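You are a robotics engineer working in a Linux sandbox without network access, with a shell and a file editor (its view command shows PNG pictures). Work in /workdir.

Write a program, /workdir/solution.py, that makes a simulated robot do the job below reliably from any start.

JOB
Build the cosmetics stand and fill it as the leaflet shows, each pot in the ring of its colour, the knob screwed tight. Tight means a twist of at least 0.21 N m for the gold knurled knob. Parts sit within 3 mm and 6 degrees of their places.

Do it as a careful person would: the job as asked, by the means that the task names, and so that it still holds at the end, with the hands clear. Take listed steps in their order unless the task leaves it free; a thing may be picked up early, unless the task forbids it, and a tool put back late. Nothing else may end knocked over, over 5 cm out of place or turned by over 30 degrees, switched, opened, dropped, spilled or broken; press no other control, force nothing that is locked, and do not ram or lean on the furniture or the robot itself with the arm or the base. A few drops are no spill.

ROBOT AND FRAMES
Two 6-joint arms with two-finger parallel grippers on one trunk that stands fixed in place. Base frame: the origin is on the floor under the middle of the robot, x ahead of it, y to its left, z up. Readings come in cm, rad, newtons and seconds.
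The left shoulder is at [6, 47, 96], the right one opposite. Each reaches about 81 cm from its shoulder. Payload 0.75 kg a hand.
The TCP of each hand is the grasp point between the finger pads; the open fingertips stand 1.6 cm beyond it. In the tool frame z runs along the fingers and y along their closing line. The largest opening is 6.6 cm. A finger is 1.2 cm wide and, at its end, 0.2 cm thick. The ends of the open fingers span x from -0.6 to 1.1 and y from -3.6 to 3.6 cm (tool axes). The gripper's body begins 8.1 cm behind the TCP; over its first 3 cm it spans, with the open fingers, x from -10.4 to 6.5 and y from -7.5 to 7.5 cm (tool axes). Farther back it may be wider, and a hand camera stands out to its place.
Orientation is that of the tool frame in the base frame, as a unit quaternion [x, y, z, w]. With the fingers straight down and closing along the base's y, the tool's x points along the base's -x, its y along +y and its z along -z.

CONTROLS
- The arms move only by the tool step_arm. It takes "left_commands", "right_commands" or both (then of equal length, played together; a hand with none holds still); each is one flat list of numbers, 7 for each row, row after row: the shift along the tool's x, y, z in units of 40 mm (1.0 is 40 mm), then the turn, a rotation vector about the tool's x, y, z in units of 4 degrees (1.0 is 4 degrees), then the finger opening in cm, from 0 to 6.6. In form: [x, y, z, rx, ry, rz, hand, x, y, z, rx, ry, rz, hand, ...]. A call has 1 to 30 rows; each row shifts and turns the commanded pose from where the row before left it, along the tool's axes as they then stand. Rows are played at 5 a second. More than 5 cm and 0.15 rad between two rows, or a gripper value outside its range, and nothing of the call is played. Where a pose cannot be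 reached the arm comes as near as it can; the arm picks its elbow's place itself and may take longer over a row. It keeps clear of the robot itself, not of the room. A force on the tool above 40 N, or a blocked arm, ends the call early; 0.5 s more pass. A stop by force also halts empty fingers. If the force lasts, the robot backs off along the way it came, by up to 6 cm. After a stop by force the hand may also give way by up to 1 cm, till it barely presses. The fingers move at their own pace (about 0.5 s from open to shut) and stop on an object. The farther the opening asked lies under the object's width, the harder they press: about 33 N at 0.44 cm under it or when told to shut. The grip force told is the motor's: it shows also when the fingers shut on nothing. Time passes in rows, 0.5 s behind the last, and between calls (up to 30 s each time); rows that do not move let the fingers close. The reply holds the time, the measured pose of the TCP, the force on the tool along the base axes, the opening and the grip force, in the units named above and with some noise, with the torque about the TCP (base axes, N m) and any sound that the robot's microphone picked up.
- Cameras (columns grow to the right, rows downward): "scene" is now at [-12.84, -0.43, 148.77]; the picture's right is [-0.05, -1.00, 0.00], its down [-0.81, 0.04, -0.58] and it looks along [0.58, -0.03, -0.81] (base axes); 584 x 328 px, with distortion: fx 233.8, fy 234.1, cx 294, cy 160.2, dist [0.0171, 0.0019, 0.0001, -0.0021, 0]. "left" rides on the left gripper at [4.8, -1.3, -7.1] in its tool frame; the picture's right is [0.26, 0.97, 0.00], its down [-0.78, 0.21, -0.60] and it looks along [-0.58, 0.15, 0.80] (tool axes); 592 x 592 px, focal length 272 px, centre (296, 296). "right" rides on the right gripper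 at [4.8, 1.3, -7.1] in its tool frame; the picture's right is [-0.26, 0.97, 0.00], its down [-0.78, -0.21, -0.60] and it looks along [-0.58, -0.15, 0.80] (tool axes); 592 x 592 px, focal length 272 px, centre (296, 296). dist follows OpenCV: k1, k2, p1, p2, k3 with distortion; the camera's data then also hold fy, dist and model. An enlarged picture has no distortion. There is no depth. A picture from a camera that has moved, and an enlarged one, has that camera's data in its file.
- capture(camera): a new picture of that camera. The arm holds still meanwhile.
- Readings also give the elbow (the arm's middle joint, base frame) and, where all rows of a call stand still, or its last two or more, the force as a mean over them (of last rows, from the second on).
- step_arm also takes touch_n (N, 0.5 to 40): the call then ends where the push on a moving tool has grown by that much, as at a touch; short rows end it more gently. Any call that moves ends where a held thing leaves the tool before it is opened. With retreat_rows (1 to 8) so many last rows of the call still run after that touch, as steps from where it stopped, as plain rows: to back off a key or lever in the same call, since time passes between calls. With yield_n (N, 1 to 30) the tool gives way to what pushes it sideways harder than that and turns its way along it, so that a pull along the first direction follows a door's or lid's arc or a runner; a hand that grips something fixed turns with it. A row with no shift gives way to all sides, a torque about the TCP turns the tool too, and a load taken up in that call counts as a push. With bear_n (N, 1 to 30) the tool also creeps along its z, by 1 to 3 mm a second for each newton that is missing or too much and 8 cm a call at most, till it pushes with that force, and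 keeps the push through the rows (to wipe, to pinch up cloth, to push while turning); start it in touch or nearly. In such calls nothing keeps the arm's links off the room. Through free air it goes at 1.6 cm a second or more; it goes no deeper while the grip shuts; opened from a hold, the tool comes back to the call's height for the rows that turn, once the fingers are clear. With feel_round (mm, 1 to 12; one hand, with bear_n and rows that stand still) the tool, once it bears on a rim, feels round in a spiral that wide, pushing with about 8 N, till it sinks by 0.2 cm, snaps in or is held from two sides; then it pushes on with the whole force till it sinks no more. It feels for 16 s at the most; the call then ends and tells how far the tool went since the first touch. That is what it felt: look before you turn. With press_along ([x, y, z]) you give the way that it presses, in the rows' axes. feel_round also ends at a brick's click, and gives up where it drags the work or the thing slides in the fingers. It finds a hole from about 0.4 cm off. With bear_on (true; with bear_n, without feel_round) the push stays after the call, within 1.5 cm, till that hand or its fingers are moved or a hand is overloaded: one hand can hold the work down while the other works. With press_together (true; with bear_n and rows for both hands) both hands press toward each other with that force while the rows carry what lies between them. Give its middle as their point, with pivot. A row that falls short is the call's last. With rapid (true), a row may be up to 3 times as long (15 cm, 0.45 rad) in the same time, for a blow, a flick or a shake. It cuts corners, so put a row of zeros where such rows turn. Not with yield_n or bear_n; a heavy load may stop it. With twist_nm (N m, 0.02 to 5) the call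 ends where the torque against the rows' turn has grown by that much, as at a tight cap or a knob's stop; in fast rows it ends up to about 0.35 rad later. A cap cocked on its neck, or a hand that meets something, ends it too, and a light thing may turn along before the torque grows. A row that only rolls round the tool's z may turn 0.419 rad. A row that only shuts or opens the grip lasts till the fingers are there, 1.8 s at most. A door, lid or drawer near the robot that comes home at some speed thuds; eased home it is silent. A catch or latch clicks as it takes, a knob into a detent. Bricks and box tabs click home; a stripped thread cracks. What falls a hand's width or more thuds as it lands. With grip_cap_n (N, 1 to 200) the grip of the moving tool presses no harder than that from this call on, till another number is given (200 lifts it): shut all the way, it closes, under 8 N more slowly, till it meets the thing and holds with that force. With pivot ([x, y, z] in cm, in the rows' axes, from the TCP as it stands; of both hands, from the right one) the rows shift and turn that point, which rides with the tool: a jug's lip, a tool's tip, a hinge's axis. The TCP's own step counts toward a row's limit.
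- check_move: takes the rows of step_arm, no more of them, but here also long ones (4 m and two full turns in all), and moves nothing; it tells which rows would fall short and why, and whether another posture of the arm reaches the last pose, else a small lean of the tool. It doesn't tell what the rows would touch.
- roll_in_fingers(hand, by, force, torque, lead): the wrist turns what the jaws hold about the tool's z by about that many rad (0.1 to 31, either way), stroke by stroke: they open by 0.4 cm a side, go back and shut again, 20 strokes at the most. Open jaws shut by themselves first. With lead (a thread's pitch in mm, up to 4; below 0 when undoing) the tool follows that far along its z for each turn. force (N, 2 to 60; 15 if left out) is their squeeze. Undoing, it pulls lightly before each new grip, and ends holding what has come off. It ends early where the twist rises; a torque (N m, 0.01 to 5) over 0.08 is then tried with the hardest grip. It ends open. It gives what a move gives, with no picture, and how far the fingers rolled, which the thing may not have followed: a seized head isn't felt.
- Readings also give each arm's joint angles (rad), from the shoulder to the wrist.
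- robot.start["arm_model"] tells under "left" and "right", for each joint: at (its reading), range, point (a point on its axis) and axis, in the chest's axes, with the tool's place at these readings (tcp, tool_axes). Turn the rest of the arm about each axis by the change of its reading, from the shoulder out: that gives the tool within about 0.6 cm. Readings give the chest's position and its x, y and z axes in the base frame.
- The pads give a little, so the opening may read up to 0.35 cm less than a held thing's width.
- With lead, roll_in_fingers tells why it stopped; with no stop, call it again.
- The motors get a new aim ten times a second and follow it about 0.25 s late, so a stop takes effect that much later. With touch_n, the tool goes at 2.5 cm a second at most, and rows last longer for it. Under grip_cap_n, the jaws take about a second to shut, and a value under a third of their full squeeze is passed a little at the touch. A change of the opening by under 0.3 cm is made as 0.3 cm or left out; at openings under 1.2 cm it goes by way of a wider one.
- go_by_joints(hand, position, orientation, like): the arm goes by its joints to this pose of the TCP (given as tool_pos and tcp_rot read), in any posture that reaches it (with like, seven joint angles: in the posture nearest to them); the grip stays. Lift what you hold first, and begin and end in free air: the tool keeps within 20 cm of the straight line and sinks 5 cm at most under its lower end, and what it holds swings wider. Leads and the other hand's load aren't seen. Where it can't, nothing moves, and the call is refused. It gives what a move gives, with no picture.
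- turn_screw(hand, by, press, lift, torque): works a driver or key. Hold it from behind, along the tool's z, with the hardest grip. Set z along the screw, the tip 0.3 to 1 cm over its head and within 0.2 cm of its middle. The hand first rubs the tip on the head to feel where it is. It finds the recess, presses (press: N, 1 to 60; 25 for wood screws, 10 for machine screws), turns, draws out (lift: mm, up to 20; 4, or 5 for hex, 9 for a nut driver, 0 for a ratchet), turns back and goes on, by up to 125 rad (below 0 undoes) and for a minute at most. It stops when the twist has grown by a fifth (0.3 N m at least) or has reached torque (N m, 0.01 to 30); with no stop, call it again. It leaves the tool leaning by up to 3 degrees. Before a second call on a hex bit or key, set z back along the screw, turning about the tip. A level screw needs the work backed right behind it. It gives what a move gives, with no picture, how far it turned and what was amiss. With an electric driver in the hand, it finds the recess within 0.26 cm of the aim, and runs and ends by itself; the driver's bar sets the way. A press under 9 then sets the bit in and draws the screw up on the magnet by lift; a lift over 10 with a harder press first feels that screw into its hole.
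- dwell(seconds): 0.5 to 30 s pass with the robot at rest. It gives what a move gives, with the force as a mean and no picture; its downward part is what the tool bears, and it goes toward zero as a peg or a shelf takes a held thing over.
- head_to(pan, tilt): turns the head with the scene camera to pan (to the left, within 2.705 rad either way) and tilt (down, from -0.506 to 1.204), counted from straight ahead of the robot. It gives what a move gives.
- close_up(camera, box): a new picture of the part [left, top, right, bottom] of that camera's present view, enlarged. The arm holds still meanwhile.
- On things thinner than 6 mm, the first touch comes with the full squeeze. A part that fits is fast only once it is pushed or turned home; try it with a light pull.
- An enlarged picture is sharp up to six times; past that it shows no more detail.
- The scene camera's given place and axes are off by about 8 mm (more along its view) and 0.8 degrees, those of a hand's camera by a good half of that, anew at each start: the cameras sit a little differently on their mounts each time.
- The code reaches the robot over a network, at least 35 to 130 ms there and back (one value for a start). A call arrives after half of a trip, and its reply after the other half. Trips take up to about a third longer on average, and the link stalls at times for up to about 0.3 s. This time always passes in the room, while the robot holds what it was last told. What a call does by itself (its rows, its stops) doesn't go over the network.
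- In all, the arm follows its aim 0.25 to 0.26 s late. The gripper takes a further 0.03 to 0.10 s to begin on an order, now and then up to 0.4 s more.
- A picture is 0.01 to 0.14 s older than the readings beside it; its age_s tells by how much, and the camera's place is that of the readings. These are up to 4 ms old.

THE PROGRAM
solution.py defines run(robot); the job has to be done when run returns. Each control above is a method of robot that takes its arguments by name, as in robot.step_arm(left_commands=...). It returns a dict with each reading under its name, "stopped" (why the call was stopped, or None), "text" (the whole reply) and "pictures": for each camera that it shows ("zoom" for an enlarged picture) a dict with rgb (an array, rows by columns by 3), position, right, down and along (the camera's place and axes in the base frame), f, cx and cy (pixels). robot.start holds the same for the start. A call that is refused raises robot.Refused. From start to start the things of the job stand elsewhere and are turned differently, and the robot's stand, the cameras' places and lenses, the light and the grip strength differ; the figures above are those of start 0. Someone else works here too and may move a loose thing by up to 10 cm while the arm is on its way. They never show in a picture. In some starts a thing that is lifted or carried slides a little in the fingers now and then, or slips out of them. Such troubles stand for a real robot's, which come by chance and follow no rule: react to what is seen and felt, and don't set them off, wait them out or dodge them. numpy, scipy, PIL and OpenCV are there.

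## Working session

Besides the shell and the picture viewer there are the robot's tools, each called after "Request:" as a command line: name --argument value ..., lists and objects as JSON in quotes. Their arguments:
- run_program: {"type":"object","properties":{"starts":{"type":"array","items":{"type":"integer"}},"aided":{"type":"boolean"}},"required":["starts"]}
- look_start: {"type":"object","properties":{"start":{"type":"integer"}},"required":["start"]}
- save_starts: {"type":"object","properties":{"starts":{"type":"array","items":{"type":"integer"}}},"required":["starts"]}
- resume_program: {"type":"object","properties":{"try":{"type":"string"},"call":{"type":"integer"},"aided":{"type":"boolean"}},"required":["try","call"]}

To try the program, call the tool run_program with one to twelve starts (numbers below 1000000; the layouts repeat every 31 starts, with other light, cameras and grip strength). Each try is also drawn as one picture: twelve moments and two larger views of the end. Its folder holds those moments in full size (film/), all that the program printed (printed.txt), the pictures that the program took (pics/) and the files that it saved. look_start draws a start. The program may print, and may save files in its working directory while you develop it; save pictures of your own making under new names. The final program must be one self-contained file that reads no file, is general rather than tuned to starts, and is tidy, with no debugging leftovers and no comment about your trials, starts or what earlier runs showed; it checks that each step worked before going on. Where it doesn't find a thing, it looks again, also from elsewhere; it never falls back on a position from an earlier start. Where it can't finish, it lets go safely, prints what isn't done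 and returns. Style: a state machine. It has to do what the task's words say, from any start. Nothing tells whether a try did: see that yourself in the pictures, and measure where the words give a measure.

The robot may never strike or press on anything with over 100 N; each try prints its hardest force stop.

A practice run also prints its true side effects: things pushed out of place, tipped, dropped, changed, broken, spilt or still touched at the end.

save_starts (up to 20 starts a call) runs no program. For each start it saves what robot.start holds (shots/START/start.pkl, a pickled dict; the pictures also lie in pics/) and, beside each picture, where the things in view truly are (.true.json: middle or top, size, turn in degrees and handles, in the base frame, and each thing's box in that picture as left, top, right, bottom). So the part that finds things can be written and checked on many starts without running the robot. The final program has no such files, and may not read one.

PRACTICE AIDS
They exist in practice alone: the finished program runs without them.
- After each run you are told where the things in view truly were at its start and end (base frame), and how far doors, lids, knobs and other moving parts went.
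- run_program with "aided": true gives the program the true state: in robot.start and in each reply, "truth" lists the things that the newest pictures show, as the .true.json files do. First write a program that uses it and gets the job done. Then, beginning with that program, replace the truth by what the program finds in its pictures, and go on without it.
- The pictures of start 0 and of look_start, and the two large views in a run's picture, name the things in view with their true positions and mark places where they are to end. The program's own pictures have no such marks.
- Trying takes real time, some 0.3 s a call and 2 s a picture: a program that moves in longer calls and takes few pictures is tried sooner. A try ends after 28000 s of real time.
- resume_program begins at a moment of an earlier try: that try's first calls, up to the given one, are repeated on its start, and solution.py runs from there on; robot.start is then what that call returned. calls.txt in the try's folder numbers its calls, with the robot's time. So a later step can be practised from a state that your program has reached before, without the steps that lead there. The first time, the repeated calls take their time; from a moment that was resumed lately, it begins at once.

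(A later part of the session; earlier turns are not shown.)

```bash
cd /workdir; sed -n 1,520p src/i_job.py
```

```text
# ------------------------------------------------------------------ the job

class State(Enum):
    STOW = auto()
    LOCATE = auto()
    CALIBRATE = auto()
    SURVEY = auto()
    SEARCH = auto()
    CHOOSE = auto()
    HAUL = auto()
    PUSH = auto()
    PICK = auto()
    CARRY = auto()
    LINE_UP = auto()
    INSERT = auto()
    REPLAN = auto()
    SET_DOWN = auto()
    PUT_BACK = auto()
    SCREW = auto()
    TIGHTEN = auto()
    RELEASE = auto()
    RECOVER = auto()
    GIVE_UP = auto()
    FINISH = auto()


class Job:
    """The state machine: each state is the method of its name, and returns the next state."""

    SEEN = 0.45           # the least share of a thing's edges that a picture has to show
    TIGHT = 0.21          # the twist in N m that the knob has to take
    PATIENCE = 12         # troubles and moves that may pass with no part getting onto the stand
    SEARCH_ORDER = [TRAY, DISH, DIVIDER, *POTS, LIPSTICK, COLUMN, SPACER, WASHER, KNOB]

    def __init__(self, robot):
        self.robot, self.world = robot, World()
        self.arms = [Arm(robot, side, robot.start["chest position"]) for side in ("left", "right")]
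        self.head = None
        self.calibrated = False
        self.move = None          # the move that is under way
        self.hold = None          # the pose of its thing in the tool's frame, while it is held
        self.way_out = None       # a tool pose straight toward which the working arm gets clear
        self.attempts = 0         # how often the held part has stuck
        self.failed = None        # the state in which the last trouble came
        self.setbacks = 0

    def run(self, state=State.STOW):
        while state:
            if self.setbacks > self.PATIENCE + 5:
                state = State.GIVE_UP
            try:
                state = getattr(self, state.name.lower())()
            except Trouble as trouble:
                print(f"{state.name.lower()}: {trouble}")
                self.failed, self.setbacks = state, self.setbacks + 1
                state = None if state is State.GIVE_UP else State.RECOVER
        missing = Counter(thing.kind.name for thing in self.world.loose)
        print("not done: " + ", ".join(f"{count} x {name}" for name, count in missing.items()) if missing else "done")

    @property
    def planner(self):
        return Planner(self.world, self.arms)

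    @property
    def arm(self):
        return self.move.pick.arm

    @property
    def thing(self):
        return self.move.thing

    @property
    def held(self):
        """The pose of the thing in the hand."""
        return self.arm.pose @ self.hold

    def go(self, arm, posture):
        """Takes an arm, with what it holds, on a free way to a posture."""
        if self.hold is not None and arm is self.arm:
            route = self.planner.route(arm, arm.joints, posture, arm.width, self.thing, self.hold)
        else:
            route = self.planner.route(arm, arm.joints, posture, max(arm.opening, arm.width))
        if not route:
            raise Trouble(f"there is no free way for the {arm.side} arm")
        arm.travel(route)

    def park(self, keep=None):
        for arm in self.arms:
            if arm is not keep and np.abs(arm.joints - arm.park).max() > 0.15:
                self.go(arm, arm.park)

    # ---- getting to know the place

    def stow(self):
        for arm in self.arms:
            arm.stow()
            arm.find_mount()
        return State.LOCATE

    def overview(self):
        corners = np.array(list(product((19, 80), (-56, 60), (74, 82))))
        return self.head.look(corners, 3, 2)

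    def locate(self):
        self.head = Head(self.robot, pan=0.1 * (0, 1, -1)[self.setbacks % 3])
        world, view = self.world, self.overview()
        world.foot.pose, world.mat = None, find_mat(view)
        if world.mat is None:
            raise Trouble("the mat is not to be seen")
        foot = Finder(world, view).find(world.foot, self.SEEN)
        if foot is None:
            raise Trouble("the stand's foot is not to be seen")
        world.foot.pose = upright(foot, MAT)
        fit = Fitter([view], world.stand(), middle=UP * 2).find(world.foot.pose, spread(1.5, 1.0, 1.0, 2), 5)
        self.head.correction = world.foot.pose @ inverse(fit.pose)
        view.pose = self.head.correction @ view.pose
        guess = upright(self.head.correction @ world.mat, MAT)
        world.mat = Fitter([view], [(World.MAT_SHAPE, np.eye(4))]).find(guess, spread(1, 0, 0, 2)).pose
        world.rings = Finder(world, view).ring_colours()
        return State.CALIBRATE

    def calibrate(self):
        world = self.world
        for arm in self.arms:
            calibration, solids = Calibration(arm, world.foot.pose), world.solids()

            def is_free(q):
                balls = arm.bulk(q, Arm.OPEN)
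                return (balls[:-6, 2] - balls[:-6, 3]).min() > 100 and world.clearance(balls + (0, 0, 0, 2), solids) > 2.5

            postures = calibration.viewpoints(is_free, 11)
            wanted, spare = postures[:7], postures[7:]
            while wanted:
                q = wanted.pop(np.argmin([np.abs(p - arm.joints).max() for p in wanted]))
                direct = all(is_free(p) for p in np.linspace(arm.joints, q, 9)[1:-1])
                arm.travel([q] if direct else [arm.park, q])
                whole, screens = arm.look(), [arm.screen()]
                doubt = spread(2, 1.5, 3.5) if len(calibration.sightings) < 3 else spread(1, 1, 2)
                fit = Fitter([whole], world.stand(), screens, UP * 2).find(world.foot.pose, doubt, 5)
                near = arm.look(apply(fit.pose, FOOT.outline[FOOT.outline[:, 2] < 11]), 0.5)
                fit = Fitter([whole, near], world.stand(), screens, UP * 2).refine(fit.pose, fit.pose, spread(1, 1, 3))
                if fit.match > 0.55:
                    calibration.add(near, fit.pose)
                if not wanted and spare and calibration.agreeing() < 6:
                    wanted.append(spare.pop(0))
            arm.travel([arm.park])
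            if calibration.agreeing() < 4:
                raise Trouble(f"the {arm.side} hand's views of the foot do not agree")
        world.platform = shift(*np.mean([(arm.base - arm.read.base)[:3, 3] for arm in self.arms], 0))
        self.calibrated = True
        return State.SURVEY

    def survey(self):
        """Checks in a picture of the table that all is where it was, and looks for what is not."""
        world = self.world
        self.park()
        finder = Finder(world, self.overview(), mirages=world.mirages)
        stand = finder.stand(self.SEEN)
        if stand is None:
            raise Trouble("the stand is not to be seen")
        strays, moved = world.strays, stand @ inverse(world.foot.pose)
        world.foot.pose = stand
        for thing in world.loose:
            if self.holds(thing):
                thing.pose = self.held
            elif thing in strays:
                thing.pose = moved @ thing.pose
            elif thing.pose is not None:
                thing.pose = finder.confirm(thing, self.SEEN)
        self.find_missing(finder)
        if self.hold is not None:
            return State.REPLAN
        if not world.due() or self.setbacks > self.PATIENCE:
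            return State.FINISH
        return State.CHOOSE if self.ready() else State.SEARCH

    def holds(self, thing):
        return self.hold is not None and thing is self.thing

    def ready(self):
        """The parts that are due and whose places are known; those astray on the stand come first."""
        known = [thing for thing in self.world.due() if thing.pose is not None]
        return [thing for thing in known if thing in self.world.strays] or known

    def find_missing(self, finder):
        for thing in sorted(self.world.loose, key=lambda t: self.SEARCH_ORDER.index(t.kind)):
            if thing.pose is None:
                thing.pose = finder.find(thing, self.SEEN)

    def search(self):
        """Looks over the table with the hands' cameras till a part that is due shows."""
        for radius, arm in product((27, 47), self.arms):
            self.park(arm)
            for waist in np.array([-0.2, -0.65, -1.05]) * arm.hand:
                tool = arm.base @ spin(waist) @ pose(rot_y(np.pi - 0.3), (radius, 0, 8))
                if self.planner.route(arm, arm.joints, arm.posture(tool), Arm.OPEN):
                    arm.opening = Arm.OPEN
                    self.go(arm, arm.posture(tool))
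                    self.find_missing(Finder(self.world, arm.look(), [arm.screen()]))
                    if self.ready():
                        return State.CHOOSE
        self.setbacks += 3
        raise Trouble(f"the {self.world.due()[0].kind.name} is not to be seen")

    def doubt(self, thing):
        """Forgets where a part was seen."""
        self.world.mirages.append((thing.kind, thing.pose))
        thing.pose = None

    # ---- one move

    def choose(self):
        things = self.ready()
        self.move = self.planner.next_move(things)
        if not self.move:
            for thing in things:
                self.doubt(thing)
            raise Trouble(f"there is no way to move the {things[0].kind.name}")
        self.setbacks += not self.move.onto_stand
        self.attempts = 0
        self.park(self.arm)
        if self.thing is not self.world.foot:
            return State.PICK
        return State.PUSH if self.move.pick.grip in PUSHES else State.HAUL

    def sight_stand(self, arm, views, doubt):
        """Puts the stand's pose right by what a hand's camera shows."""
        world = self.world
        others = world.screens([world.foot]) + [arm.screen()]
        fitter = Fitter(views, world.stand(), others, UP * 2)
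        fit = fitter.find(world.foot.pose, doubt)
        if fit.count > 60:
            if fit.match < Finder.SURE:
                fit = best_of([fit, fitter.find(world.foot.pose, np.maximum(doubt, spread(0.8, 0.3, 1.2, 5)), 5)])
            if fit.match < self.SEEN + 0.1 * min(apart(world.foot.pose, fit.pose)[0] / 0.6, 1):
                raise Trouble("the stand is not where it was")
            world.foot.pose = fit.pose
        return fit

    def sight(self, arm, views, thing, guess, doubt):
        """A part's pose, near a guess, by what a hand's camera shows."""
        others = self.world.screens([thing]) + [arm.screen()]
        return Fitter(views, [(thing.kind.shape, np.eye(4))], others, thing.kind.middle).find(guess, doubt)

    def approach(self, visit):
        arm = visit.arm
        arm.opening = visit.opening
        self.go(arm, arm.posture(visit.near))
        self.way_out = visit.near

    def reach(self, visit):
        """Takes the hand from its way in to the thing."""
        arm, tool, way = visit.arm, visit.tool, -unit(visit.back)
        arm.settle(np.eye(4), shift(*way * -3.5) @ tool, (0.2, 0.12, 0.3), way, rounds=4)
        for short, step in ((0.9, 1.0), (0.3, 0.35), (0.0, 0.35)):
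            left = (tool - arm.pose)[:3, 3]
            if left @ way > short + 0.1:
                arm.glide(left - way * short, step=step)
        if apart(arm.pose, tool)[0] > 0.45:
            raise Trouble(f"the hand does not get to the {self.thing.kind.name}")

    def grasp(self, visit):
        arm = visit.arm
        self.reach(visit)
        arm.grip(0.0, grip_cap_n=self.thing.kind.squeeze)
        if not max(-0.45, Arm.EMPTY - visit.grip.width) < arm.width - visit.grip.width < 0.3:
            raise Trouble(f"the {self.thing.kind.name} is not well in the hand")
        self.hold = inverse(arm.pose) @ visit.place
        self.hold[1, 3] = inverse(visit.grip.tool)[1, 3]

    @property
    def has_slipped(self):
        return self.arm.width < max(Arm.EMPTY, 0.3 * self.move.pick.grip.width)

    def check_grip(self):
        if self.has_slipped:
            raise Trouble(f"the {self.thing.kind.name} has slipped out")

    def let_go(self, visit):
        arm = visit.arm
        arm.grip(visit.opening)
        back = arm.pose[:3, :3] @ visit.tool[:3, :3].T @ visit.back
        self.hold, self.way_out = None, shift(*back) @ arm.pose
        arm.glide(UP * Arm.SLACK * 0.7, back)
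        self.way_out = None

    def approach_stand(self):
        """Takes the hand near the stand, and returns the move's starting place in the foot's frame."""
        visit, foot = self.move.pick, self.world.foot
        known = inverse(foot.pose) @ visit.place
        self.approach(visit)
        self.sight_stand(self.arm, [self.arm.look()], spread(0.5, 0.1, 0.3, 2))
        visit.place = foot.pose @ known
        return known

    def push(self):
        """Slides the stand over the mat, with the shut fingers against its rim."""
        move, arm, foot = self.move, self.arm, self.world.foot
        self.approach_stand()
        arm.grip(0.0)
        self.reach(move.pick)
        start, way = foot.pose, (move.put.place - move.pick.place)[:3, 3] * (1, 1, 0)
        try:
            for tool in line(move.pick.tool, way + unit(way), 1.5)[1:]:
                arm.glide((tool - arm.pose)[:3, 3], step=0.5)
                if apart(arm.pose, tool)[0] > 3.5:
                    raise Trouble("the stand does not slide")
        finally:
            foot.pose = shift(*(arm.pose - move.pick.tool)[:3, 3] * (1, 1, 0)) @ start
            arm.draw(-unit(way) * 1.5)
            self.way_out = None
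            arm.draw(move.put.back)
        with suppress(Trouble):
            self.sight_stand(arm, [arm.look()], spread(1.5, 0.1, 0.3, 10))
        return State.SURVEY

    def haul(self):
        """Lifts the stand a little by its post, and sets it down elsewhere."""
        move, arm, foot = self.move, self.arm, self.world.foot
        known = self.approach_stand()
        self.grasp(move.pick)
        gripped = arm.pose
        arm.draw(UP * move.pick.rise, step=0.7)
        self.check_grip()
        foot.pose = move.put.place @ inverse(known)
        arm.steer(shift(*(arm.pose - gripped)[:3, 3]) @ move.put.place @ inverse(self.hold), step=0.8)
        self.bring_down(gripped[2, 3])
        foot.pose = upright(self.held @ inverse(known), MAT)
        self.let_go(move.put)
        with suppress(Trouble):
            self.sight_stand(arm, [arm.look()], spread(1.0, 0.1, 0.3, 8))
        return State.SURVEY

    def bring_down(self, height):
        """Lowers the hand to a height, or till its load stands."""
        arm = self.arm
        arm.glide(-UP * (0.5 * Arm.SLACK + max(arm.pose[2, 3] - height - 0.5, 0)), step=0.5)
        for _ in range(8):
            before = arm.pose[2, 3]
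            if before < height + 0.1:
                return
            arm.glide(-UP * 0.4, step=0.3)
            if before - arm.pose[2, 3] < 0.15 and before < height + 0.8:
                return

    def pick(self):
        visit, arm, thing = self.move.pick, self.arm, self.thing
        known, lying = inverse(thing.pose) @ visit.place, lean_of(thing.pose) > 1
        self.approach(visit)
        view = arm.look(apply(thing.pose, thing.kind.outline), 2.0)
        doubt = spread(0.6, 0.1 if thing.kind is DIVIDER else 0.4, 2, 5 if thing.kind.folds or lying else 0)
        fit = self.sight(arm, [view], thing, thing.pose, doubt)
        if fit.match < self.SEEN:
            self.doubt(thing)
            thing.pose = Finder(self.world, arm.look(), [arm.screen()]).find(thing, self.SEEN + 0.1)
            if thing.pose is None:
                raise Trouble(f"the {thing.kind.name} is not where it was")
            self.way_out, self.setbacks = None, self.setbacks + 1
            return State.CHOOSE
        distance, angle = apart(thing.pose, fit.pose)
        thing.pose = fit.pose
        if distance > 1.2 or angle > 9 * DEG:
            self.way_out, self.setbacks = None, self.setbacks + 1
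            return State.CHOOSE
        visit.place = thing.pose @ known
        self.grasp(visit)
        self.way_out = shift(z=visit.rise) @ arm.pose
        if thing.kind is KNOB and self.move.onto_stand and apart(self.held, self.goal())[0] < 1.2:
            return State.SCREW
        arm.draw(UP * visit.rise)
        self.way_out = None
        self.check_grip()
        return State.CARRY

    def carry(self):
        self.go(self.arm, self.arm.posture(self.move.put.above))
        self.way_out = self.move.put.above
        self.check_grip()
        return State.LINE_UP if self.move.onto_stand else State.SET_DOWN

    def sight_held(self, views, doubt):
        """The pose of the part in the hand; it may have slid far between the fingers.

        A divider is seen edge-on, so it is taken to lie flat on the pads, and to slide straight down unless it slides far.
        """
        arm, thing, flat = self.arm, self.thing, self.thing.kind is DIVIDER
        known = arm.pose @ (flat_on_pads(self.hold) if flat else self.hold)

        def in_hand(place, turn):
            aside, tilt = (0.08, 0.6) if flat else (place, turn)
            return np.kron(np.eye(2), arm.pose[:3, :3]) * (place, aside, place, tilt * DEG, turn * DEG, tilt * DEG)

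        fit = self.sight(arm, views, thing, known, in_hand(doubt, 12 * doubt))
        if fit.match < self.SEEN + 0.13:
            pads = arm.pose @ shift(z=0.8)
            for x, z, turn in product((-0.8, 0, 0.8), (-0.8, 0, 0.8, 1.6), (-0.25, 0, 0.25)):
                other = self.sight(arm, views, thing, pads @ pose(rot_y(turn), (x, 0, z)) @ inverse(pads) @ known, in_hand(0.25, 4))
                if other.match > fit.match + 0.05 and other.count > 0.5 * fit.count:
                    fit = other
        if fit.match < self.SEEN:
            raise Trouble(f"the {thing.kind.name} is not to be seen in the hand")
        if flat:
            sunk = self.sight(arm, views, thing, known, np.c_[in_hand(0, 0), spread(0, doubt)[:, 2]])
            distance, angle = apart(sunk.pose @ shift(z=3), fit.pose @ shift(z=3))
            if distance < 0.45 and angle < 2.5 * DEG:
                return sunk.pose
        return fit.pose

    def measure(self, doubt):
        """Finds how the part lies in the hand, and where the stand is."""
        arm, thing = self.arm, self.thing
        points = apply(self.held, thing.kind.outline)
        views = [arm.look(), arm.look(np.r_[points, points - UP * 2], 0.5)]
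        thing.pose = self.sight_held(views, doubt)
        self.hold = inverse(arm.pose) @ thing.pose
        if self.move.onto_stand:
            self.sight_stand(arm, views, spread(2 * doubt, 0.1, 0.2, 12 * doubt))
            for host in self.world.parts:
                if (host.kind, thing.kind) in ((COLUMN, DIVIDER), (TRAY, LIPSTICK)):
                    square = host.kind.turned_like(shift(z=host.kind.level), host.seat)
                    self.sight_seat(arm, views, host, square, spread(0.05, 0, 0, 2.5))

    def sight_seat(self, arm, views, thing, seat, doubt):
        """Puts a part on the stand, as near to a seat as the views show it."""
        foot = self.world.foot.pose
        thing.seat, thing.pose = None, foot @ seat
        fit = self.sight(arm, views, thing, thing.pose, doubt)
        found = inverse(foot) @ fit.pose if fit.match > self.SEEN else seat
        thing.seat = upright(found, seat[2, 3])
        return fit

    def seat(self):
        """The seat that the held part is to take, in the foot's frame."""
        wanted = inverse(self.world.foot.pose) @ self.move.put.place
        return min(self.world.seats(self.thing.kind), key=lambda seat: apart(seat, wanted)[0])

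    def goal(self):
        """The pose that the held part is to take."""
        place = self.world.foot.pose @ self.seat() if self.move.onto_stand else self.move.put.place
        return self.thing.kind.turned_like(place, self.held)

    def height(self):
        """How far the held part is over its goal."""
        return (self.held - self.goal())[2, 3]

    def lead(self, guide):
        """A frame in the held part where it enters a guide, and that frame's goal."""
        goal = self.goal()
        frame = inverse(goal) @ self.world.foot.pose @ self.seat() @ shift(guide.x) if guide.x else np.eye(4)
        return frame, goal @ frame @ shift(guide.room)

    def lower(self, height, step, guide=None):
        """Takes the held part down to a height over its goal, in line with a guide, and tells whether it gets there."""
        lag = 0.0
        while self.height() > height + 0.1 and lag < 0.75:
            before, aside = self.height(), np.zeros(3)
            down = before - height + 0.05
            if guide and down > 0.6:
                frame, goal = self.lead(guide)
                down, aside = down / np.ceil(down / 1.6), (goal - self.held @ frame)[:3, 3] * (0.8, 0.8, 0)
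            self.arm.sidle(aside, down, step)
            lag += 0.95 * down - (before - self.height())
        return self.height() < height + 0.2

    def sink(self, height, step, guide=None):
        """Lowers the held part likewise; where it catches, the hand feels round for the way on."""
        while not self.lower(height, step, guide):
            caught = self.height()
            self.arm.feel(3, 4)
            if self.height() > caught - 0.15:
                return False
        return True

    def hover(self):
        """A frame in the held part, and its place over the first guide.

        A touch from below springs the hand outward and forward, so the place lies a little the other way.
        """
        arm, kind = self.arm, self.thing.kind
        frame, goal = self.lead(kind.guides[0])
        spring = (0.04 * unit((arm.pose - arm.base)[:3, 3]) + arm.pose[:3, :3] @ (-0.05, 0, 0.1)) * (1, 1, 0)
        return frame, shift(*UP * (kind.depth + 0.7) - spring) @ goal

    def line_up(self):
        """Holds the part squarely over its first guide, unless it has come to lie otherwise in the hand."""
        play = self.thing.kind.play
        self.measure(0.3)
        for room in (1.4, 1.7, 1.9, 2.2, 2.6):
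            distance, angle = apart(self.hold, inverse(self.move.put.grip.tool))
            if distance > 0.6 or angle > 5 * DEG:
                return State.REPLAN
            frame, place = self.hover()
            self.arm.settle(self.hold @ frame, place, play)
            self.measure(0.1)
            frame, place = self.hover()
            miss = inverse(place) @ self.held @ frame
            if norm(miss[:3, 3] / play) < room and lean_of(miss) < room * DEG:
                return State.INSERT
        raise Trouble(f"the {self.thing.kind.name} does not come to rest over its place")

    def enter(self, guide):
        """Lowers the held part into a guide, and tells whether it is seen in it."""
        kind = self.thing.kind
        top = guide.top - kind.level
        inside = max(top - 1.1, kind.drop + 0.1)
        if not ((guide is kind.guides[0] or self.sink(top + 0.4, 1.0, guide)) and self.sink(inside, 0.3)):
            return False
        self.measure(0.15)
        ends = np.array([(other.x, 0, 0) for other in kind.guides])
        misses = apply(inverse(self.goal()) @ self.held, ends) - ends
        in_line = (np.abs(misses[:, :2]) < (0.7, 0.4)).all() and apart(self.held, self.goal())[1] < 7 * DEG
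        return in_line and self.height() < inside + 0.3

    def insert(self):
        """Takes the part through its guides to its seat; where it sticks, it is drawn out for another attempt."""
        kind = self.thing.kind
        if all(map(self.enter, kind.guides)) and self.sink(kind.drop + 0.5, 1.0, kind.guides[-1]) and self.sink(kind.drop, 0.3):
            return State.SCREW if kind is KNOB else State.RELEASE
```

```bash
cd /workdir; sed -n 520,680p src/i_job.py
```

```text
            return State.SCREW if kind is KNOB else State.RELEASE
        self.arm.draw(UP * max(kind.depth + 1.2 - self.height(), 1.0))
        self.check_grip()
        self.attempts += 1
        if self.attempts % 3 == 0:
            raise Trouble(f"the {kind.name} does not go in")
        return State.LINE_UP

    def replan(self):
        """Finds a goal for the part as it lies in the hand: its seat, or else a place on the mat."""
        move, thing, self.way_out = self.move, self.thing, None
        thing.pose, grip = self.held, Grip(inverse(self.hold), move.pick.grip.width, 0.0)
        swivelled = thing.kind is WASHER and apart(grip.tool, move.pick.grip.tool)[1] > 15 * DEG
        may_seat = thing.failures[move.pick.grip] < 2 and self.setbacks <= self.PATIENCE and not swivelled
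        self.move = self.planner.from_hand(move, grip, may_seat) or move
        return State.PUT_BACK if self.move is move else State.CARRY

    def touch_down(self):
        self.arm.settle(self.hold, shift(z=1.0) @ self.goal(), (0.5, 0.5, 0.4), rounds=3)
        self.lower(-0.05, 0.4)
        return State.RELEASE

    def set_down(self):
        with suppress(Trouble):
            self.measure(0.3)
        return self.touch_down()

    def put_back(self):
        """Takes the hand back to where it took the part; what bears the part there sets it straight."""
        pick = self.move.pick
        self.move, self.hold = Move(self.thing, pick, pick, False), inverse(pick.grip.tool)
        self.go(self.arm, self.arm.posture(pick.above))
        self.way_out = pick.above
        return self.touch_down()

    def regrip(self, angle):
        """Lets the knob go, turns the wrist back to an angle, sees how high the knob is and grips it again."""
        arm, knob, grip = self.arm, self.thing, self.move.put.grip
        height = self.height()
        knob.pose, self.hold = self.held, None
        arm.grip(Arm.OPEN)
        arm.roll(angle)
        views = [arm.look(), arm.look(apply(knob.pose, KNOB.outline), 1.5)]
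        self.sight_stand(arm, views, spread(0.3, 0.1, 0.2, 2))
        knob.pose = self.world.foot.pose @ shift(z=KNOB.level + height)
        fit = self.sight(arm, views, knob, knob.pose, spread(0.03, 0.15))
        if fit.match < self.SEEN + 0.1:
            fit = best_of([fit, self.sight(arm, views, knob, knob.pose, spread(0.2, 0.3, 2, 0))])
        if fit.match < self.SEEN:
            raise Trouble("the knob is not to be seen on the post")
        knob.pose = fit.pose
        off = (knob.pose @ grip.tool - arm.pose)[:3, 3]
        if norm(off) > 1.4:
            raise Trouble("the hand has left the knob's middle")
        if norm(off[:2]) > 0.25:
            arm.settle(np.eye(4), shift(*off) @ arm.pose, (0.15, 0.15, 0.25), rounds=3)
        elif abs(off[2]) > 0.2:
            arm.glide(UP * off[2], step=0.3)
        self.hold = inverse(arm.pose) @ knob.pose
        arm.grip(0.0)
        self.check_grip()

    def screw(self):
        """Turns the knob down by one stroke of the wrist: pressed on till the thread has it, slowly near its seat."""
        arm, before, seated = self.arm, self.height(), False
        if before > KNOB.drop - 0.15:
            arm.roll(Arm.STROKE, 0.25, twist_nm=0.2, bear_n=4)
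            arm.glide(UP * 0.5 * Arm.SLACK)
        elif before > 0.2:
            arm.roll(Arm.STROKE, twist_nm=0.2)
        else:
            seated = not arm.roll(Arm.STROKE, 0.09, twist_nm=0.12)
        self.regrip(0.0 if seated else -Arm.STROKE)
        self.setbacks += before - self.height() < 0.02
        return State.TIGHTEN if seated else State.SCREW

    def tighten(self):
        """Turns the seated knob on in small steps, till two readings show that it is well over tight."""
        twists = [0.0]
        for angle in np.arange(1, 26) * 0.04:
            self.arm.roll(angle, 0.021)
            twists = sorted([*twists, self.arm.twist])
            if twists[-2] > 1.5 * self.TIGHT:
                break
        if twists[-2] < 1.2 * self.TIGHT:
            raise Trouble("the knob does not get tight")
        return State.RELEASE

    def release(self):
        """Lets the part go, and looks whether it stays where it should."""
        arm, thing, onto_stand = self.arm, self.thing, self.move.onto_stand
        seat, thing.pose = onto_stand and self.seat(), self.goal()
        self.let_go(self.move.put)
        views = [arm.look(), arm.look(apply(thing.pose, thing.kind.outline), 1.0)]
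        if onto_stand:
            self.sight_stand(arm, views, spread(0.3, 0.1, 0.2, 1.5))
        yaw = 4 * bool(thing.kind.folds)
        loose = self.sight(arm, views, thing, thing.pose, spread(0.3, 0.3, 3, yaw))
        if onto_stand:
            misses = [self.sight(arm, views, thing, self.world.foot.pose @ seat @ miss, spread(0.08, 0.04, 0.5, 1))
                      for miss in thing.kind.misses]
            fit = self.sight_seat(arm, views, thing, seat, spread(0.15, 0.04, 0.5, yaw))
            distance, angle = apart(seat, thing.seat)
            best = fit.match > max(self.SEEN, 0.78 * loose.match, *(miss.match for miss in misses))
            if best and distance < 0.27 and angle < 5 * DEG:
                thing.seat, self.setbacks = thing.seat if thing.kind in (COLUMN, TRAY) else seat, 0
                return State.SURVEY
            loose = best_of([loose, *misses])
        thing.seat, thing.pose = None, loose.pose if loose.match > self.SEEN else None
        if onto_stand or thing.pose is None:
            raise Trouble(f"the {thing.kind.name} is not in its place")
        return State.SURVEY

    # ---- when a step has not worked

    def recover(self):
        """Gets the working hand clear, with the part if it still has it."""
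        for arm in self.arms:
            arm.call("dwell", seconds=0.5)
        if not self.calibrated:
            return State.STOW
        if self.failed in (State.HAUL, State.PUSH, State.PICK, State.CARRY, State.LINE_UP, State.INSERT, State.RELEASE):
            self.thing.failures[self.move.pick.grip] += 1
        if self.hold is not None and self.thing is self.world.foot:
            if not self.has_slipped:
                self.bring_down((self.world.foot.pose @ self.move.pick.grip.tool)[2, 3])
            self.let_go(self.move.put)
        elif self.hold is not None and self.failed in (State.SCREW, State.TIGHTEN):
            self.thing.pose, self.hold = self.held, None
        elif self.hold is not None and self.has_slipped:
            if self.failed is State.INSERT:
                return State.RELEASE
            self.hold = self.thing.pose = None
        if self.way_out is not None:
            way_out, self.way_out = self.way_out, None
            if self.hold is None:
                self.arm.grip(self.move.pick.opening)
            self.arm.glide((way_out - self.arm.pose)[:3, 3] + UP * Arm.SLACK, step=1.0)
        return State.SURVEY

    def give_up(self):
        """Lets what is still in a hand down till it stands, before the hand opens."""
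        if self.hold is not None:
            with suppress(Trouble):
                self.arm.glide(UP * (TABLE - self.arm.pose[2, 3]), touch_n=6)
            self.arm.grip(min(self.arm.width + 1.5, Arm.OPEN))
            self.hold = None
            self.arm.glide(UP * 15)
        self.park()

    def finish(self):
        self.park()


def run(robot):
    Job(robot).run()
```

```bash
cd /workdir; cat src/h_plan.py
```

```text
# ------------------------------------------------------------------ planning

@dataclass(eq=False)
class Visit:
    """How an arm takes a part up from a pose, or leaves it there."""
    arm: Arm
    grip: Grip
    place: np.ndarray     # the part's pose, turned about its axis to suit the grip
    rise: float           # the loaded hand goes this far straight up from there, or comes down by it
    back: np.ndarray      # the empty hand goes this way from there, or comes by it
    opening: float
    cost: float

    @property
    def tool(self):
        return self.place @ self.grip.tool

    @property
    def near(self):
        return shift(*self.back) @ self.tool

    @property
    def above(self):
        return shift(z=self.rise) @ self.tool


@dataclass(eq=False)
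class Move:
    """A thing's way from one pose to another in one grip: onto the stand, or else onto the mat."""
    thing: Thing
    pick: Visit
    put: Visit
    onto_stand: bool

    @property
    def cost(self):
        return self.pick.grip.cost + 2 * self.thing.failures[self.pick.grip] + self.pick.cost + self.put.cost


def cheapest(options):
    return min(filter(None, options), key=lambda option: option.cost, default=None)


def line(tool, move, spacing=2.0):
    """Poses along a straight shift."""
    return np.array([shift(*part) @ tool for part in np.linspace(0 * move, move, int(norm(move) / spacing) + 2)])


class Planner:
    """Finds grips, moves and routes in the world as it is known."""

    LEAST_GAP, GOOD_GAP, ROUTE_GAP, STAND_GAP = 0.2, 0.75, 1.5, 3.0
    APPROACHES, GATE, LIFT = (7.0, 4.5), 2.2, 4.0

    def __init__(self, world, arms, picks=None):
        self.world, self.arms, self.picks = world, arms, {} if picks is None else picks

    def solids(self, arm, *without):
        parked = [(Shape(other.bulk(other.park, Arm.OPEN)), np.eye(4)) for other in self.arms if other is not arm]
        return self.world.solids(without) + parked

    @staticmethod
    def gap(arm, postures, opening, solids, load=()):
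        return World.clearance(np.concatenate([arm.bulk(q, opening, load) for q in postures]), solids)

    @staticmethod
    def strain(arm, tools):
        """How awkward each tool pose is: far out, with a twisted wrist or with one finger under the other."""
        q, span = arm.posture(tools), np.linalg.norm(arm.wrist(tools), axis=-1)
        cost = 0.2 * (span - 54).clip(0) + np.abs(q) @ (0, 0, 0, 0.5, 0, 0.3) + 10 * np.abs(tools[..., 2, 1])
        return np.where(arm.reaches(tools, 0.5), cost, np.inf)

    def way_in(self, arm, grip, place, rise, solids, body, loaded):
        """The best way for the empty hand to a part (its body) and away, given the gap that the loaded hand has."""
        tool, options = place @ grip.tool, []
        for way, room in product((-tool[:3, 2], UP), (1.6, 0.8)):
            back = next((way * far for far in self.APPROACHES if arm.reaches(line(tool, way * far)).all()), None)
            if back is not None:
                opening = min(grip.width + room, Arm.OPEN)
                gap = min(loaded, self.gap(arm, arm.posture(line(tool, back)), opening, solids + body))
                if gap > self.LEAST_GAP:
                    cost = 4 * max(self.GOOD_GAP - gap, 0) + 0.4 * (self.APPROACHES[0] - norm(back))
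                    options.append(Visit(arm, grip, place, rise, back, opening, cost))
                if gap > min(self.GOOD_GAP, loaded - 0.02):
                    break
        return cheapest(options)

    def visit(self, arm, thing, grip, place, rise):
        """The best way for an arm to hold a part at a place with this grip, or None."""
        places, best, solids = place @ thing.kind.turns, None, self.solids(arm, thing)
        tools = places @ grip.tool
        strains = np.maximum(self.strain(arm, tools), self.strain(arm, shift(z=rise) @ tools))
        for k in np.argsort(strains):
            if strains[k] >= (best.cost - 0.2 if best else np.inf):
                break
            loaded = self.gap(arm, arm.posture(line(tools[k], UP * rise)), grip.width, solids)
            if loaded > self.LEAST_GAP:
                option = self.way_in(arm, grip, places[k], rise, solids, [(thing.kind.shape, places[k])], loaded)
                if option:
                    option.cost += strains[k]
                    best = cheapest([best, option])
        return best

    def pick(self, arm, thing, grip):
        if (arm, thing, grip) not in self.picks:
            clear = MAT + thing.kind.guides[0].top + self.GATE - thing.pose[2, 3]
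            rise = max(clear, self.LIFT) if thing in self.world.strays else self.LIFT
            self.picks[arm, thing, grip] = self.visit(arm, thing, grip, thing.pose, rise)
        return self.picks[arm, thing, grip]

    def put(self, arm, thing, grip, seat):
        """The best way to a seat on the stand; the knob needs an upright tool to be turned."""
        if thing.kind is KNOB and lean_of(grip.tool) < 172 * DEG:
            return None
        place = shift(z=thing.kind.drop) @ self.world.foot.pose @ seat
        return self.visit(arm, thing, grip, place, thing.kind.depth - thing.kind.drop + self.GATE)

    def move(self, thing, put, onto_stand):
        """The best move of a thing, given what finds the way to its goal for an arm and a grip."""
        best = None
        for grip, arm in product(thing.kind.grips, self.arms):
            if not best or grip.cost < best.cost - 1:
                pick = self.pick(arm, thing, grip)
                goal = pick and put(arm, grip)
                if goal:
                    best = cheapest([best, Move(thing, pick, goal, onto_stand)])
        return best

    def onto_stand(self, things):
        """For each free seat that can be served, the best move of one of the things to it."""
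        moves = []
        for kind in dict.fromkeys(thing.kind for thing in things):
            alike = [thing for thing in things if thing.kind is kind]
            for seat in self.world.seats(kind):
                put = cache(lambda arm, grip: self.put(arm, alike[0], grip, seat))
                moves.append(cheapest(self.move(thing, put, True) for thing in alike))
        return list(filter(None, moves))

    # ---- moving the stand

    def distances(self, spots):
        return np.array([np.linalg.norm((spots - arm.base[:3, 3])[:, :2], axis=1) for arm in self.arms])

    def room(self, spots, *without):
        """How much room the stand would have all round at these places."""
        return np.linalg.norm((spots[:, None] - self.world.clutter(*without))[..., :2], axis=2).min(1) - FOOT.radius

    def open_spots(self, *without):
        """The places to which the stand can go straight, and what speaks against each."""
        here, world = self.world.foot.pose[:3, 3], self.world
        grid = level_grid(np.arange(-9, 7.6, 1.5), np.arange(-30, 30.1, 1.5), 0).reshape(-1, 3)
        spots = np.r_[[here], apply(world.mat, grid)]
        points = (world.clutter(*without) - here)[:, :2]
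        ways = (spots - here)[:, None, :2]
        along = ((points * ways).sum(2) / ((ways ** 2).sum(2) + 1e-9)).clip(0, 1)
        gaps = np.linalg.norm(points - along[..., None] * ways, axis=2)
        spots = spots[(gaps > np.minimum(FOOT.radius + 1.5, np.linalg.norm(points, axis=1) - 0.05)).all(1)]
        return spots, 0.05 * np.linalg.norm(spots - here, axis=1) - self.room(spots, *without).clip(max=self.STAND_GAP)

    def stand_spots(self, *without):
        """Of the open places for the stand: the best for both arms, and the best for each."""
        spots, toll = self.open_spots(*without)
        far = self.distances(spots)
        return [spots[np.argmin(cost + toll)] for cost in (far.max(0).clip(56), *np.abs(far - 48.5))]

    def side_spots(self):
        """The open places that lie nearest to some points all round the stand."""
        spots, toll = self.open_spots()
        around = self.world.foot.pose[:3, 3] + [turn[:3, 0] * radius for turn in TURNS[::3] for radius in (4, 9)]
        return [spots[np.argmin(np.linalg.norm(spots - point, axis=1) + toll)] for point in around]

    def roomy_spot(self):
        """A place close to the stand's own at which it has room all round, and stays well on the mat."""
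        moves = level_grid(np.arange(-1.2, 1.3, 0.6), np.arange(-1.2, 1.3, 0.6), 0).reshape(-1, 3)
        spots = self.world.foot.pose[:3, 3] + moves
        over_edge = np.array([self.world.off_mat(spot)[0] + 6 for spot in spots]).clip(0)
        return spots[np.argmin(0.4 * np.linalg.norm(moves, axis=1) + over_edge - self.room(spots).clip(max=self.STAND_GAP))]

    def stand_move(self, options, rise):
        """The first free one of some moves of the stand, each an arm, a grip and the places along the way."""
        foot = self.world.foot
        for arm, grip, places in [] if self.world.strays else options:
            room, solids = self.room(places[:, :3, 3]), self.solids(arm, foot)
            if room.min() > min(1.2, room[0] - 0.1):
                loaded = self.gap(arm, arm.posture(places @ grip.tool), grip.width, solids)
                ends = [self.way_in(arm, grip, place, rise, solids, self.world.with_foot_at(
                    place @ inverse(places[0]) @ foot.pose).things(self.world.loose), loaded) for place in places[[0, -1]]]
                if all(ends):
                    return Move(foot, *ends, False)
        return None

    def haul(self, goal, lifters=()):
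        """A move of the stand by its post; an arm that is not a lifter carries it by its waist and its wrist alone."""
        ends, options = np.array([self.world.foot.pose, goal]), []
        rise, spare = (3.4, 0.5) if self.world.is_light else (1.9, 2.5)
        turns = np.array([spin(a * DEG) for a in range(0, 360, 4)])
        for grip, arm in product(FOOT.grips, self.arms):
            tools = shift(z=rise) @ ends[:, None] @ turns @ grip.tool
            stretch = 0.0 if arm in lifters else np.ptp(np.linalg.norm(arm.wrist(tools), axis=-1), axis=0)
            cost = grip.cost + 2 * self.world.foot.failures[grip] + self.strain(arm, tools).max(0) + 2 * stretch
            cost[(stretch > 0.6) | ~arm.reaches(tools, spare).all(0)] = np.inf
            for k in np.argsort(cost)[:3]:
                if cost[k] < np.inf:
                    path = np.array([arm.arc(*tools[:, k], share) for share in np.linspace(0, 1, 11)])
                    q = arm.posture(path)
                    if arm.reaches(path, 0.5).all() and np.abs(np.diff(q, axis=0)).max() < 0.8 and q[:, 4].min() > 0.5:
                        options.append((cost[k], arm, grip, shift(z=-rise) @ path @ inverse(grip.tool)))
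        return self.stand_move((option[1:] for option in sorted(options, key=lambda option: option[0])), rise)

    def swings(self, goal):
        """The poses on the way to a goal to which a turn of one arm's waist brings the stand."""
        here = self.world.foot.pose[:3, 3]
        for share, arm in product((1, 0.6), self.arms):
            waist = arm.base[:3, 3]
            spot = waist + rot_z(share * (bearing(goal[:3, 3] - waist) - bearing(here - waist))) @ (here - waist)
            if norm(spot - goal[:3, 3]) < norm(here - goal[:3, 3]) - 1:
                yield pose(goal[:3, :3], spot)

    def push(self, goal):
        """A move of the stand by a push on its rim."""
        here = self.world.foot.pose
        way = (goal - here)[:3, 3]
        path = line(here @ spin(bearing(way) - yaw_of(here)), way)
        options = [(grip.cost + 2 * self.world.foot.failures[grip] + self.strain(arm, path @ grip.tool).max(),
                    arm, grip, path) for grip, arm in product(PUSHES, self.arms)]
        return self.stand_move((option[1:] for option in sorted(options, key=lambda option: option[0])
                                if option[0] < np.inf), 0)

    def toward(self, goal):
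        """A move of the stand to a pose, or else part of the way there; a heavy stand is first turned, then pushed."""
        here = self.world.foot.pose
        goals = [blend(here, goal, share) for share in (1, 0.8, 0.65, 0.5, 0.4, 0.3)]
        if self.world.is_light:
            far = self.distances(here[None, :3, 3])[:, 0]
            lifters = [arm for arm, distance in zip(self.arms, far) if distance < 70 - 2.5 * self.world.load]
            moves = chain((self.haul(goal, lifters) for goal in chain(goals, self.swings(goal))),
                          (self.haul(goal, self.arms) for goal in goals if len(lifters) < 2))
        elif apart(here, goal)[1] > 0.1:
            moves = (self.haul(pose(goal[:3, :3], spot)) for goal, spot in product(goals, (self.roomy_spot(), here[:3, 3])))
        else:
            moves = map(self.push, goals)
        return next(filter(None, moves), None)

    def gain(self, *without):
        """How much nearer to the farther arm the stand could come, if some things were not in its way."""
        now, then = self.distances(np.array([self.world.foot.pose[:3, 3], self.stand_spots(*without)[0]])).max(0)
        return now - then

    def forward(self, things):
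        """Moves that bring the stand to where both arms reach it best, or clear its way there."""
        world = self.world
        if self.gain() > 2.5:
            yield self.toward(pose(world.foot.pose[:3, :3], self.stand_spots()[0]))
        if self.gain(*world.loose) > 2.5:
            spot = self.stand_spots(*world.loose)[0]
            blocking = [t for t in world.loose if t.pose is not None and t.kind not in (DIVIDER, WASHER)
                        and norm((t.pose[:3, 3] - spot)[:2]) < FOOT.radius + 1.5 + t.kind.radius]
            yield cheapest(self.onto_stand([thing for thing in things if thing in blocking]))
            for thing in blocking if world.seated(COLUMN) else []:
                yield self.aside(thing, lambda then: norm(thing.pose[:3, 3] - spot) > FOOT.radius + 4 + thing.kind.radius)

    def other_stand(self, worth, spots, turns=(0,)):
        """A move of the stand toward the pose that is worth the most to a planner that sees it there, if anything."""
        here, options = self.world.foot.pose, []
        places = [(spot, turns, 0.3) for spot in np.unique(spots, axis=0) if norm(spot - here[:3, 3]) > 2]
        for spot, angles, toll in [(self.roomy_spot(), list(filter(None, turns)), 0.0)] + places:
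            picks = {}
            for turn in angles:
                goal = pose(rot_z(turn) @ here[:3, :3], spot)
                value = worth(Planner(self.world.with_foot_at(goal), self.arms, picks))
                if value > 0:
                    options.append((0.3 * abs(turn) + 0.01 * apart(here, goal)[0] + toll - value, goal))
        return next(filter(None, (self.toward(goal) for _, goal in sorted(options, key=lambda option: option[0]))), None)

    # ---- setting a part down elsewhere

    def rests(self, thing, may_lie):
        """Free poses on the mat or before it, well within an arm's reach: upright, or lying with the top not toward that arm."""
        world, kind = self.world, thing.kind
        size = max(kind.radius, kind.height / 2 * may_lie)
        edge = MAT_HALF - max(kind.radius, kind.height / 2) - 1
        grid = level_grid(np.linspace(-edge[0], edge[0], 9), np.linspace(-edge[1], edge[1], 25), 0)
        if size < 2.2:
            grid = np.r_[grid, grid[:1] * (0, 1, 0) + (-MAT_HALF[0] - 3.3, 0, TABLE - MAT)]
        spots = apply(world.mat, grid.reshape(-1, 3))
        room = np.linalg.norm((spots[:, None] - world.clutter(thing))[..., :2], axis=2).min(1)
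        room = np.minimum(room, world.PLATFORM.distance(spots - world.platform[:3, 3]) - 3)
        room = np.minimum(room, np.linalg.norm(spots - world.foot.pose[:3, 3], axis=1) - FOOT.radius) - size
        far, upright, lying = self.distances(spots), [], []
        for arm, distance in zip(self.arms, far):
            for cost in (np.abs(distance - 48), np.maximum(distance + 12, far.max(0)), np.abs(distance - 38)):
                cost = np.where(room > 2.5, cost - 2 * room.clip(max=7), np.inf)
                for _ in range(2):
                    k = cost.argmin()
                    if cost[k] < np.inf:
                        upright += [pose(rot_z(a), spots[k]) for a in ([0, 0.5, 1.0] if kind.folds else [0])]
                        for a in bearing(spots[k] - arm.base[:3, 3]) + np.array([0, 1.3, -1.3]):
                            rot = rot_z(a) @ rot_y(np.pi / 2)
                            lying.append(pose(rot, spots[k] + UP * kind.radius - rot @ UP * kind.height / 2))
                    cost[np.linalg.norm(spots - spots[k], axis=1) < 6] = np.inf
        return upright + (lying if may_lie and kind.can_lie else [])

    def aside(self, thing, helps, may_lie=True):
        """A move of a thing to a place on the mat from which it helps, as judged by a planner that sees it there."""
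        start = thing.pose
        for rest in self.rests(thing, may_lie and lean_of(thing.pose) > 1):
            move = self.move(thing, lambda arm, grip: self.visit(arm, thing, grip, rest, self.LIFT), False)
            if move:
                thing.pose = rest
                helped = helps(Planner(self.world, self.arms))
                thing.pose = start
                if helped:
                    return move
        return None

    def stand_up(self, thing):
        return self.aside(thing, lambda then: then.can_pick(thing), False)

    def from_hand(self, move, grip, may_seat):
        """A new goal for a part that is held in this grip: a seat if it may have one, or else a place on the mat."""
        world, thing, arm = self.world, move.thing, move.pick.arm
        seats = world.seats(thing.kind) if may_seat and thing in world.due() else []
        options = [(put, True) for put in [cheapest(self.put(arm, thing, grip, seat) for seat in seats)]]
        rests = [] if thing.kind is WASHER else [move.pick.place] * (not thing.kind.can_lie) + self.rests(thing, True)
        for put, onto_stand in chain(options, ((self.visit(arm, thing, grip, r, self.LIFT), False) for r in rests)):
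            if put and self.route(arm, arm.joints, arm.posture(put.above), grip.width, thing, inverse(grip.tool)):
                return Move(thing, move.pick, put, onto_stand)
        return None

    # ---- what to do next

    def can_pick(self, thing):
        return any(self.pick(arm, thing, grip) for grip, arm in product(thing.kind.grips, self.arms))

    def can_put(self, thing):
        return any(self.put(arm, thing, grip, seat)
                   for seat, grip, arm in product(self.world.seats(thing.kind), thing.kind.grips[:4], self.arms))

    def merit(self, things):
        return sum(1 - 0.08 * move.cost for move in self.onto_stand(things))

    def neighbours(self, thing):
        others = [t for t in self.world.loose if t is not thing and t.pose is not None]
        return sorted(others, key=lambda t: apart(t.pose, thing.pose)[0])[:3]

    def next_moves(self, things):
        """Moves that bring one of the things nearer to its seat, the better ones first; None for those that fail."""
        if self.world.is_light:
            yield from self.forward(things)
        yield from sorted(self.onto_stand(things), key=lambda move: move.cost)
        kind, free = things[0].kind, [thing for thing in things if self.can_pick(thing)]
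        standing = [thing for thing in free if lean_of(thing.pose) < 1]
        turns = np.arange(-180, 181, 30).clip(-170, 170) * DEG if kind.folds or kind in (*POTS, LIPSTICK) else [0]

        def progress(then):
            return (sum(map(then.can_pick, things)) - len(free) + then.can_put(things[0]) - self.can_put(things[0])
                    + then.merit(things))

        if standing:
            yield self.other_stand(lambda then: then.merit(standing), self.stand_spots(), turns)
        for thing in free:
            if thing not in standing:
                yield self.stand_up(thing)
                yield self.aside(thing, lambda then: then.onto_stand([thing]) or then.stand_up(thing))
            if self.can_put(thing):
                yield self.aside(thing, lambda then: then.onto_stand([thing]))
            else:
                yield self.other_stand(lambda then: then.can_put(thing), self.stand_spots(), turns)
        for thing in things:
            for other in self.neighbours(thing):
                yield self.aside(other, lambda then: then.can_pick(thing) and thing not in free or then.onto_stand([thing]))
        yield self.other_stand(progress, self.side_spots())
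        for other in self.neighbours(self.world.foot):
            yield self.aside(other, lambda then: then.other_stand(progress, then.stand_spots(), turns))

    # ---- routes

    def route(self, arm, start, goal, opening, thing=None, hold=None):
        """Postures that take an arm, with a thing that it may hold, up from its place, over the parts and down again."""
        solids = self.solids(arm, thing)
        above = solids + [(World.LAYER, self.world.mat)]
        load = np.insert(apply(hold, thing.kind.outline), 3, 0.2, axis=1) if thing else ()

        def length(*postures):
            return np.linalg.norm(np.diff(postures, axis=0) * (60, 60, 40, 20, 25, 15), axis=1).sum()

        def gap(a, b, among):
            return self.gap(arm, np.linspace(a, b, int(length(a, b) / 2.5) + 2), opening, among, load)

        def ways_up(q, shifts):
            tool, least, found = arm.tool(q), min(gap(q, q, solids) - 0.2, self.ROUTE_GAP), []
            for move in shifts:
                raised = shift(*rot_z(q[0]) @ move) @ tool
                p = arm.posture(raised)
                if (not any(move) or arm.reaches(raised)) and gap(p, p, above) > self.ROUTE_GAP:
                    found.append((p, cache(lambda p=p: gap(q, p, solids) > least)))
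            return found

        for shifts in (((0, -3, -8), (0,), (0, 4, 8, 13, 19, 26)), ((0, -5, -14), (-8, 0, 8), (0, 7, 15))):
            ends = product(ways_up(start, product(*shifts)), ways_up(goal, product(*shifts)))
            routes = [([start, a, *via, b, goal], free_a, free_b)
                      for (a, free_a), (b, free_b) in ends for via in ([], [arm.park])]
            for postures, free_a, free_b in sorted(routes, key=lambda route: length(*route[0])):
                over = zip(postures[1:-2], postures[2:-1])
                if free_a() and free_b() and all(gap(a, b, above) > self.ROUTE_GAP for a, b in over):
                    return [b for a, b in zip(postures, postures[1:]) if length(a, b) > 0.1] or [goal]
        return None

    def has_routes(self, move):
        """Whether the arm finds its ways to a move's start, and on from there."""
        pick, put, arm = move.pick, move.put, move.pick.arm
        near, lifted, gate = arm.posture(np.array([pick.near, pick.above, put.above]))
        return bool(self.route(arm, arm.park, near, pick.opening) and (
            move.thing is self.world.foot
            or self.route(arm, lifted, gate, pick.grip.width, move.thing, inverse(pick.grip.tool))))

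    def next_move(self, things):
        return next((move for move in self.next_moves(things) if move and self.has_routes(move)), None)
```

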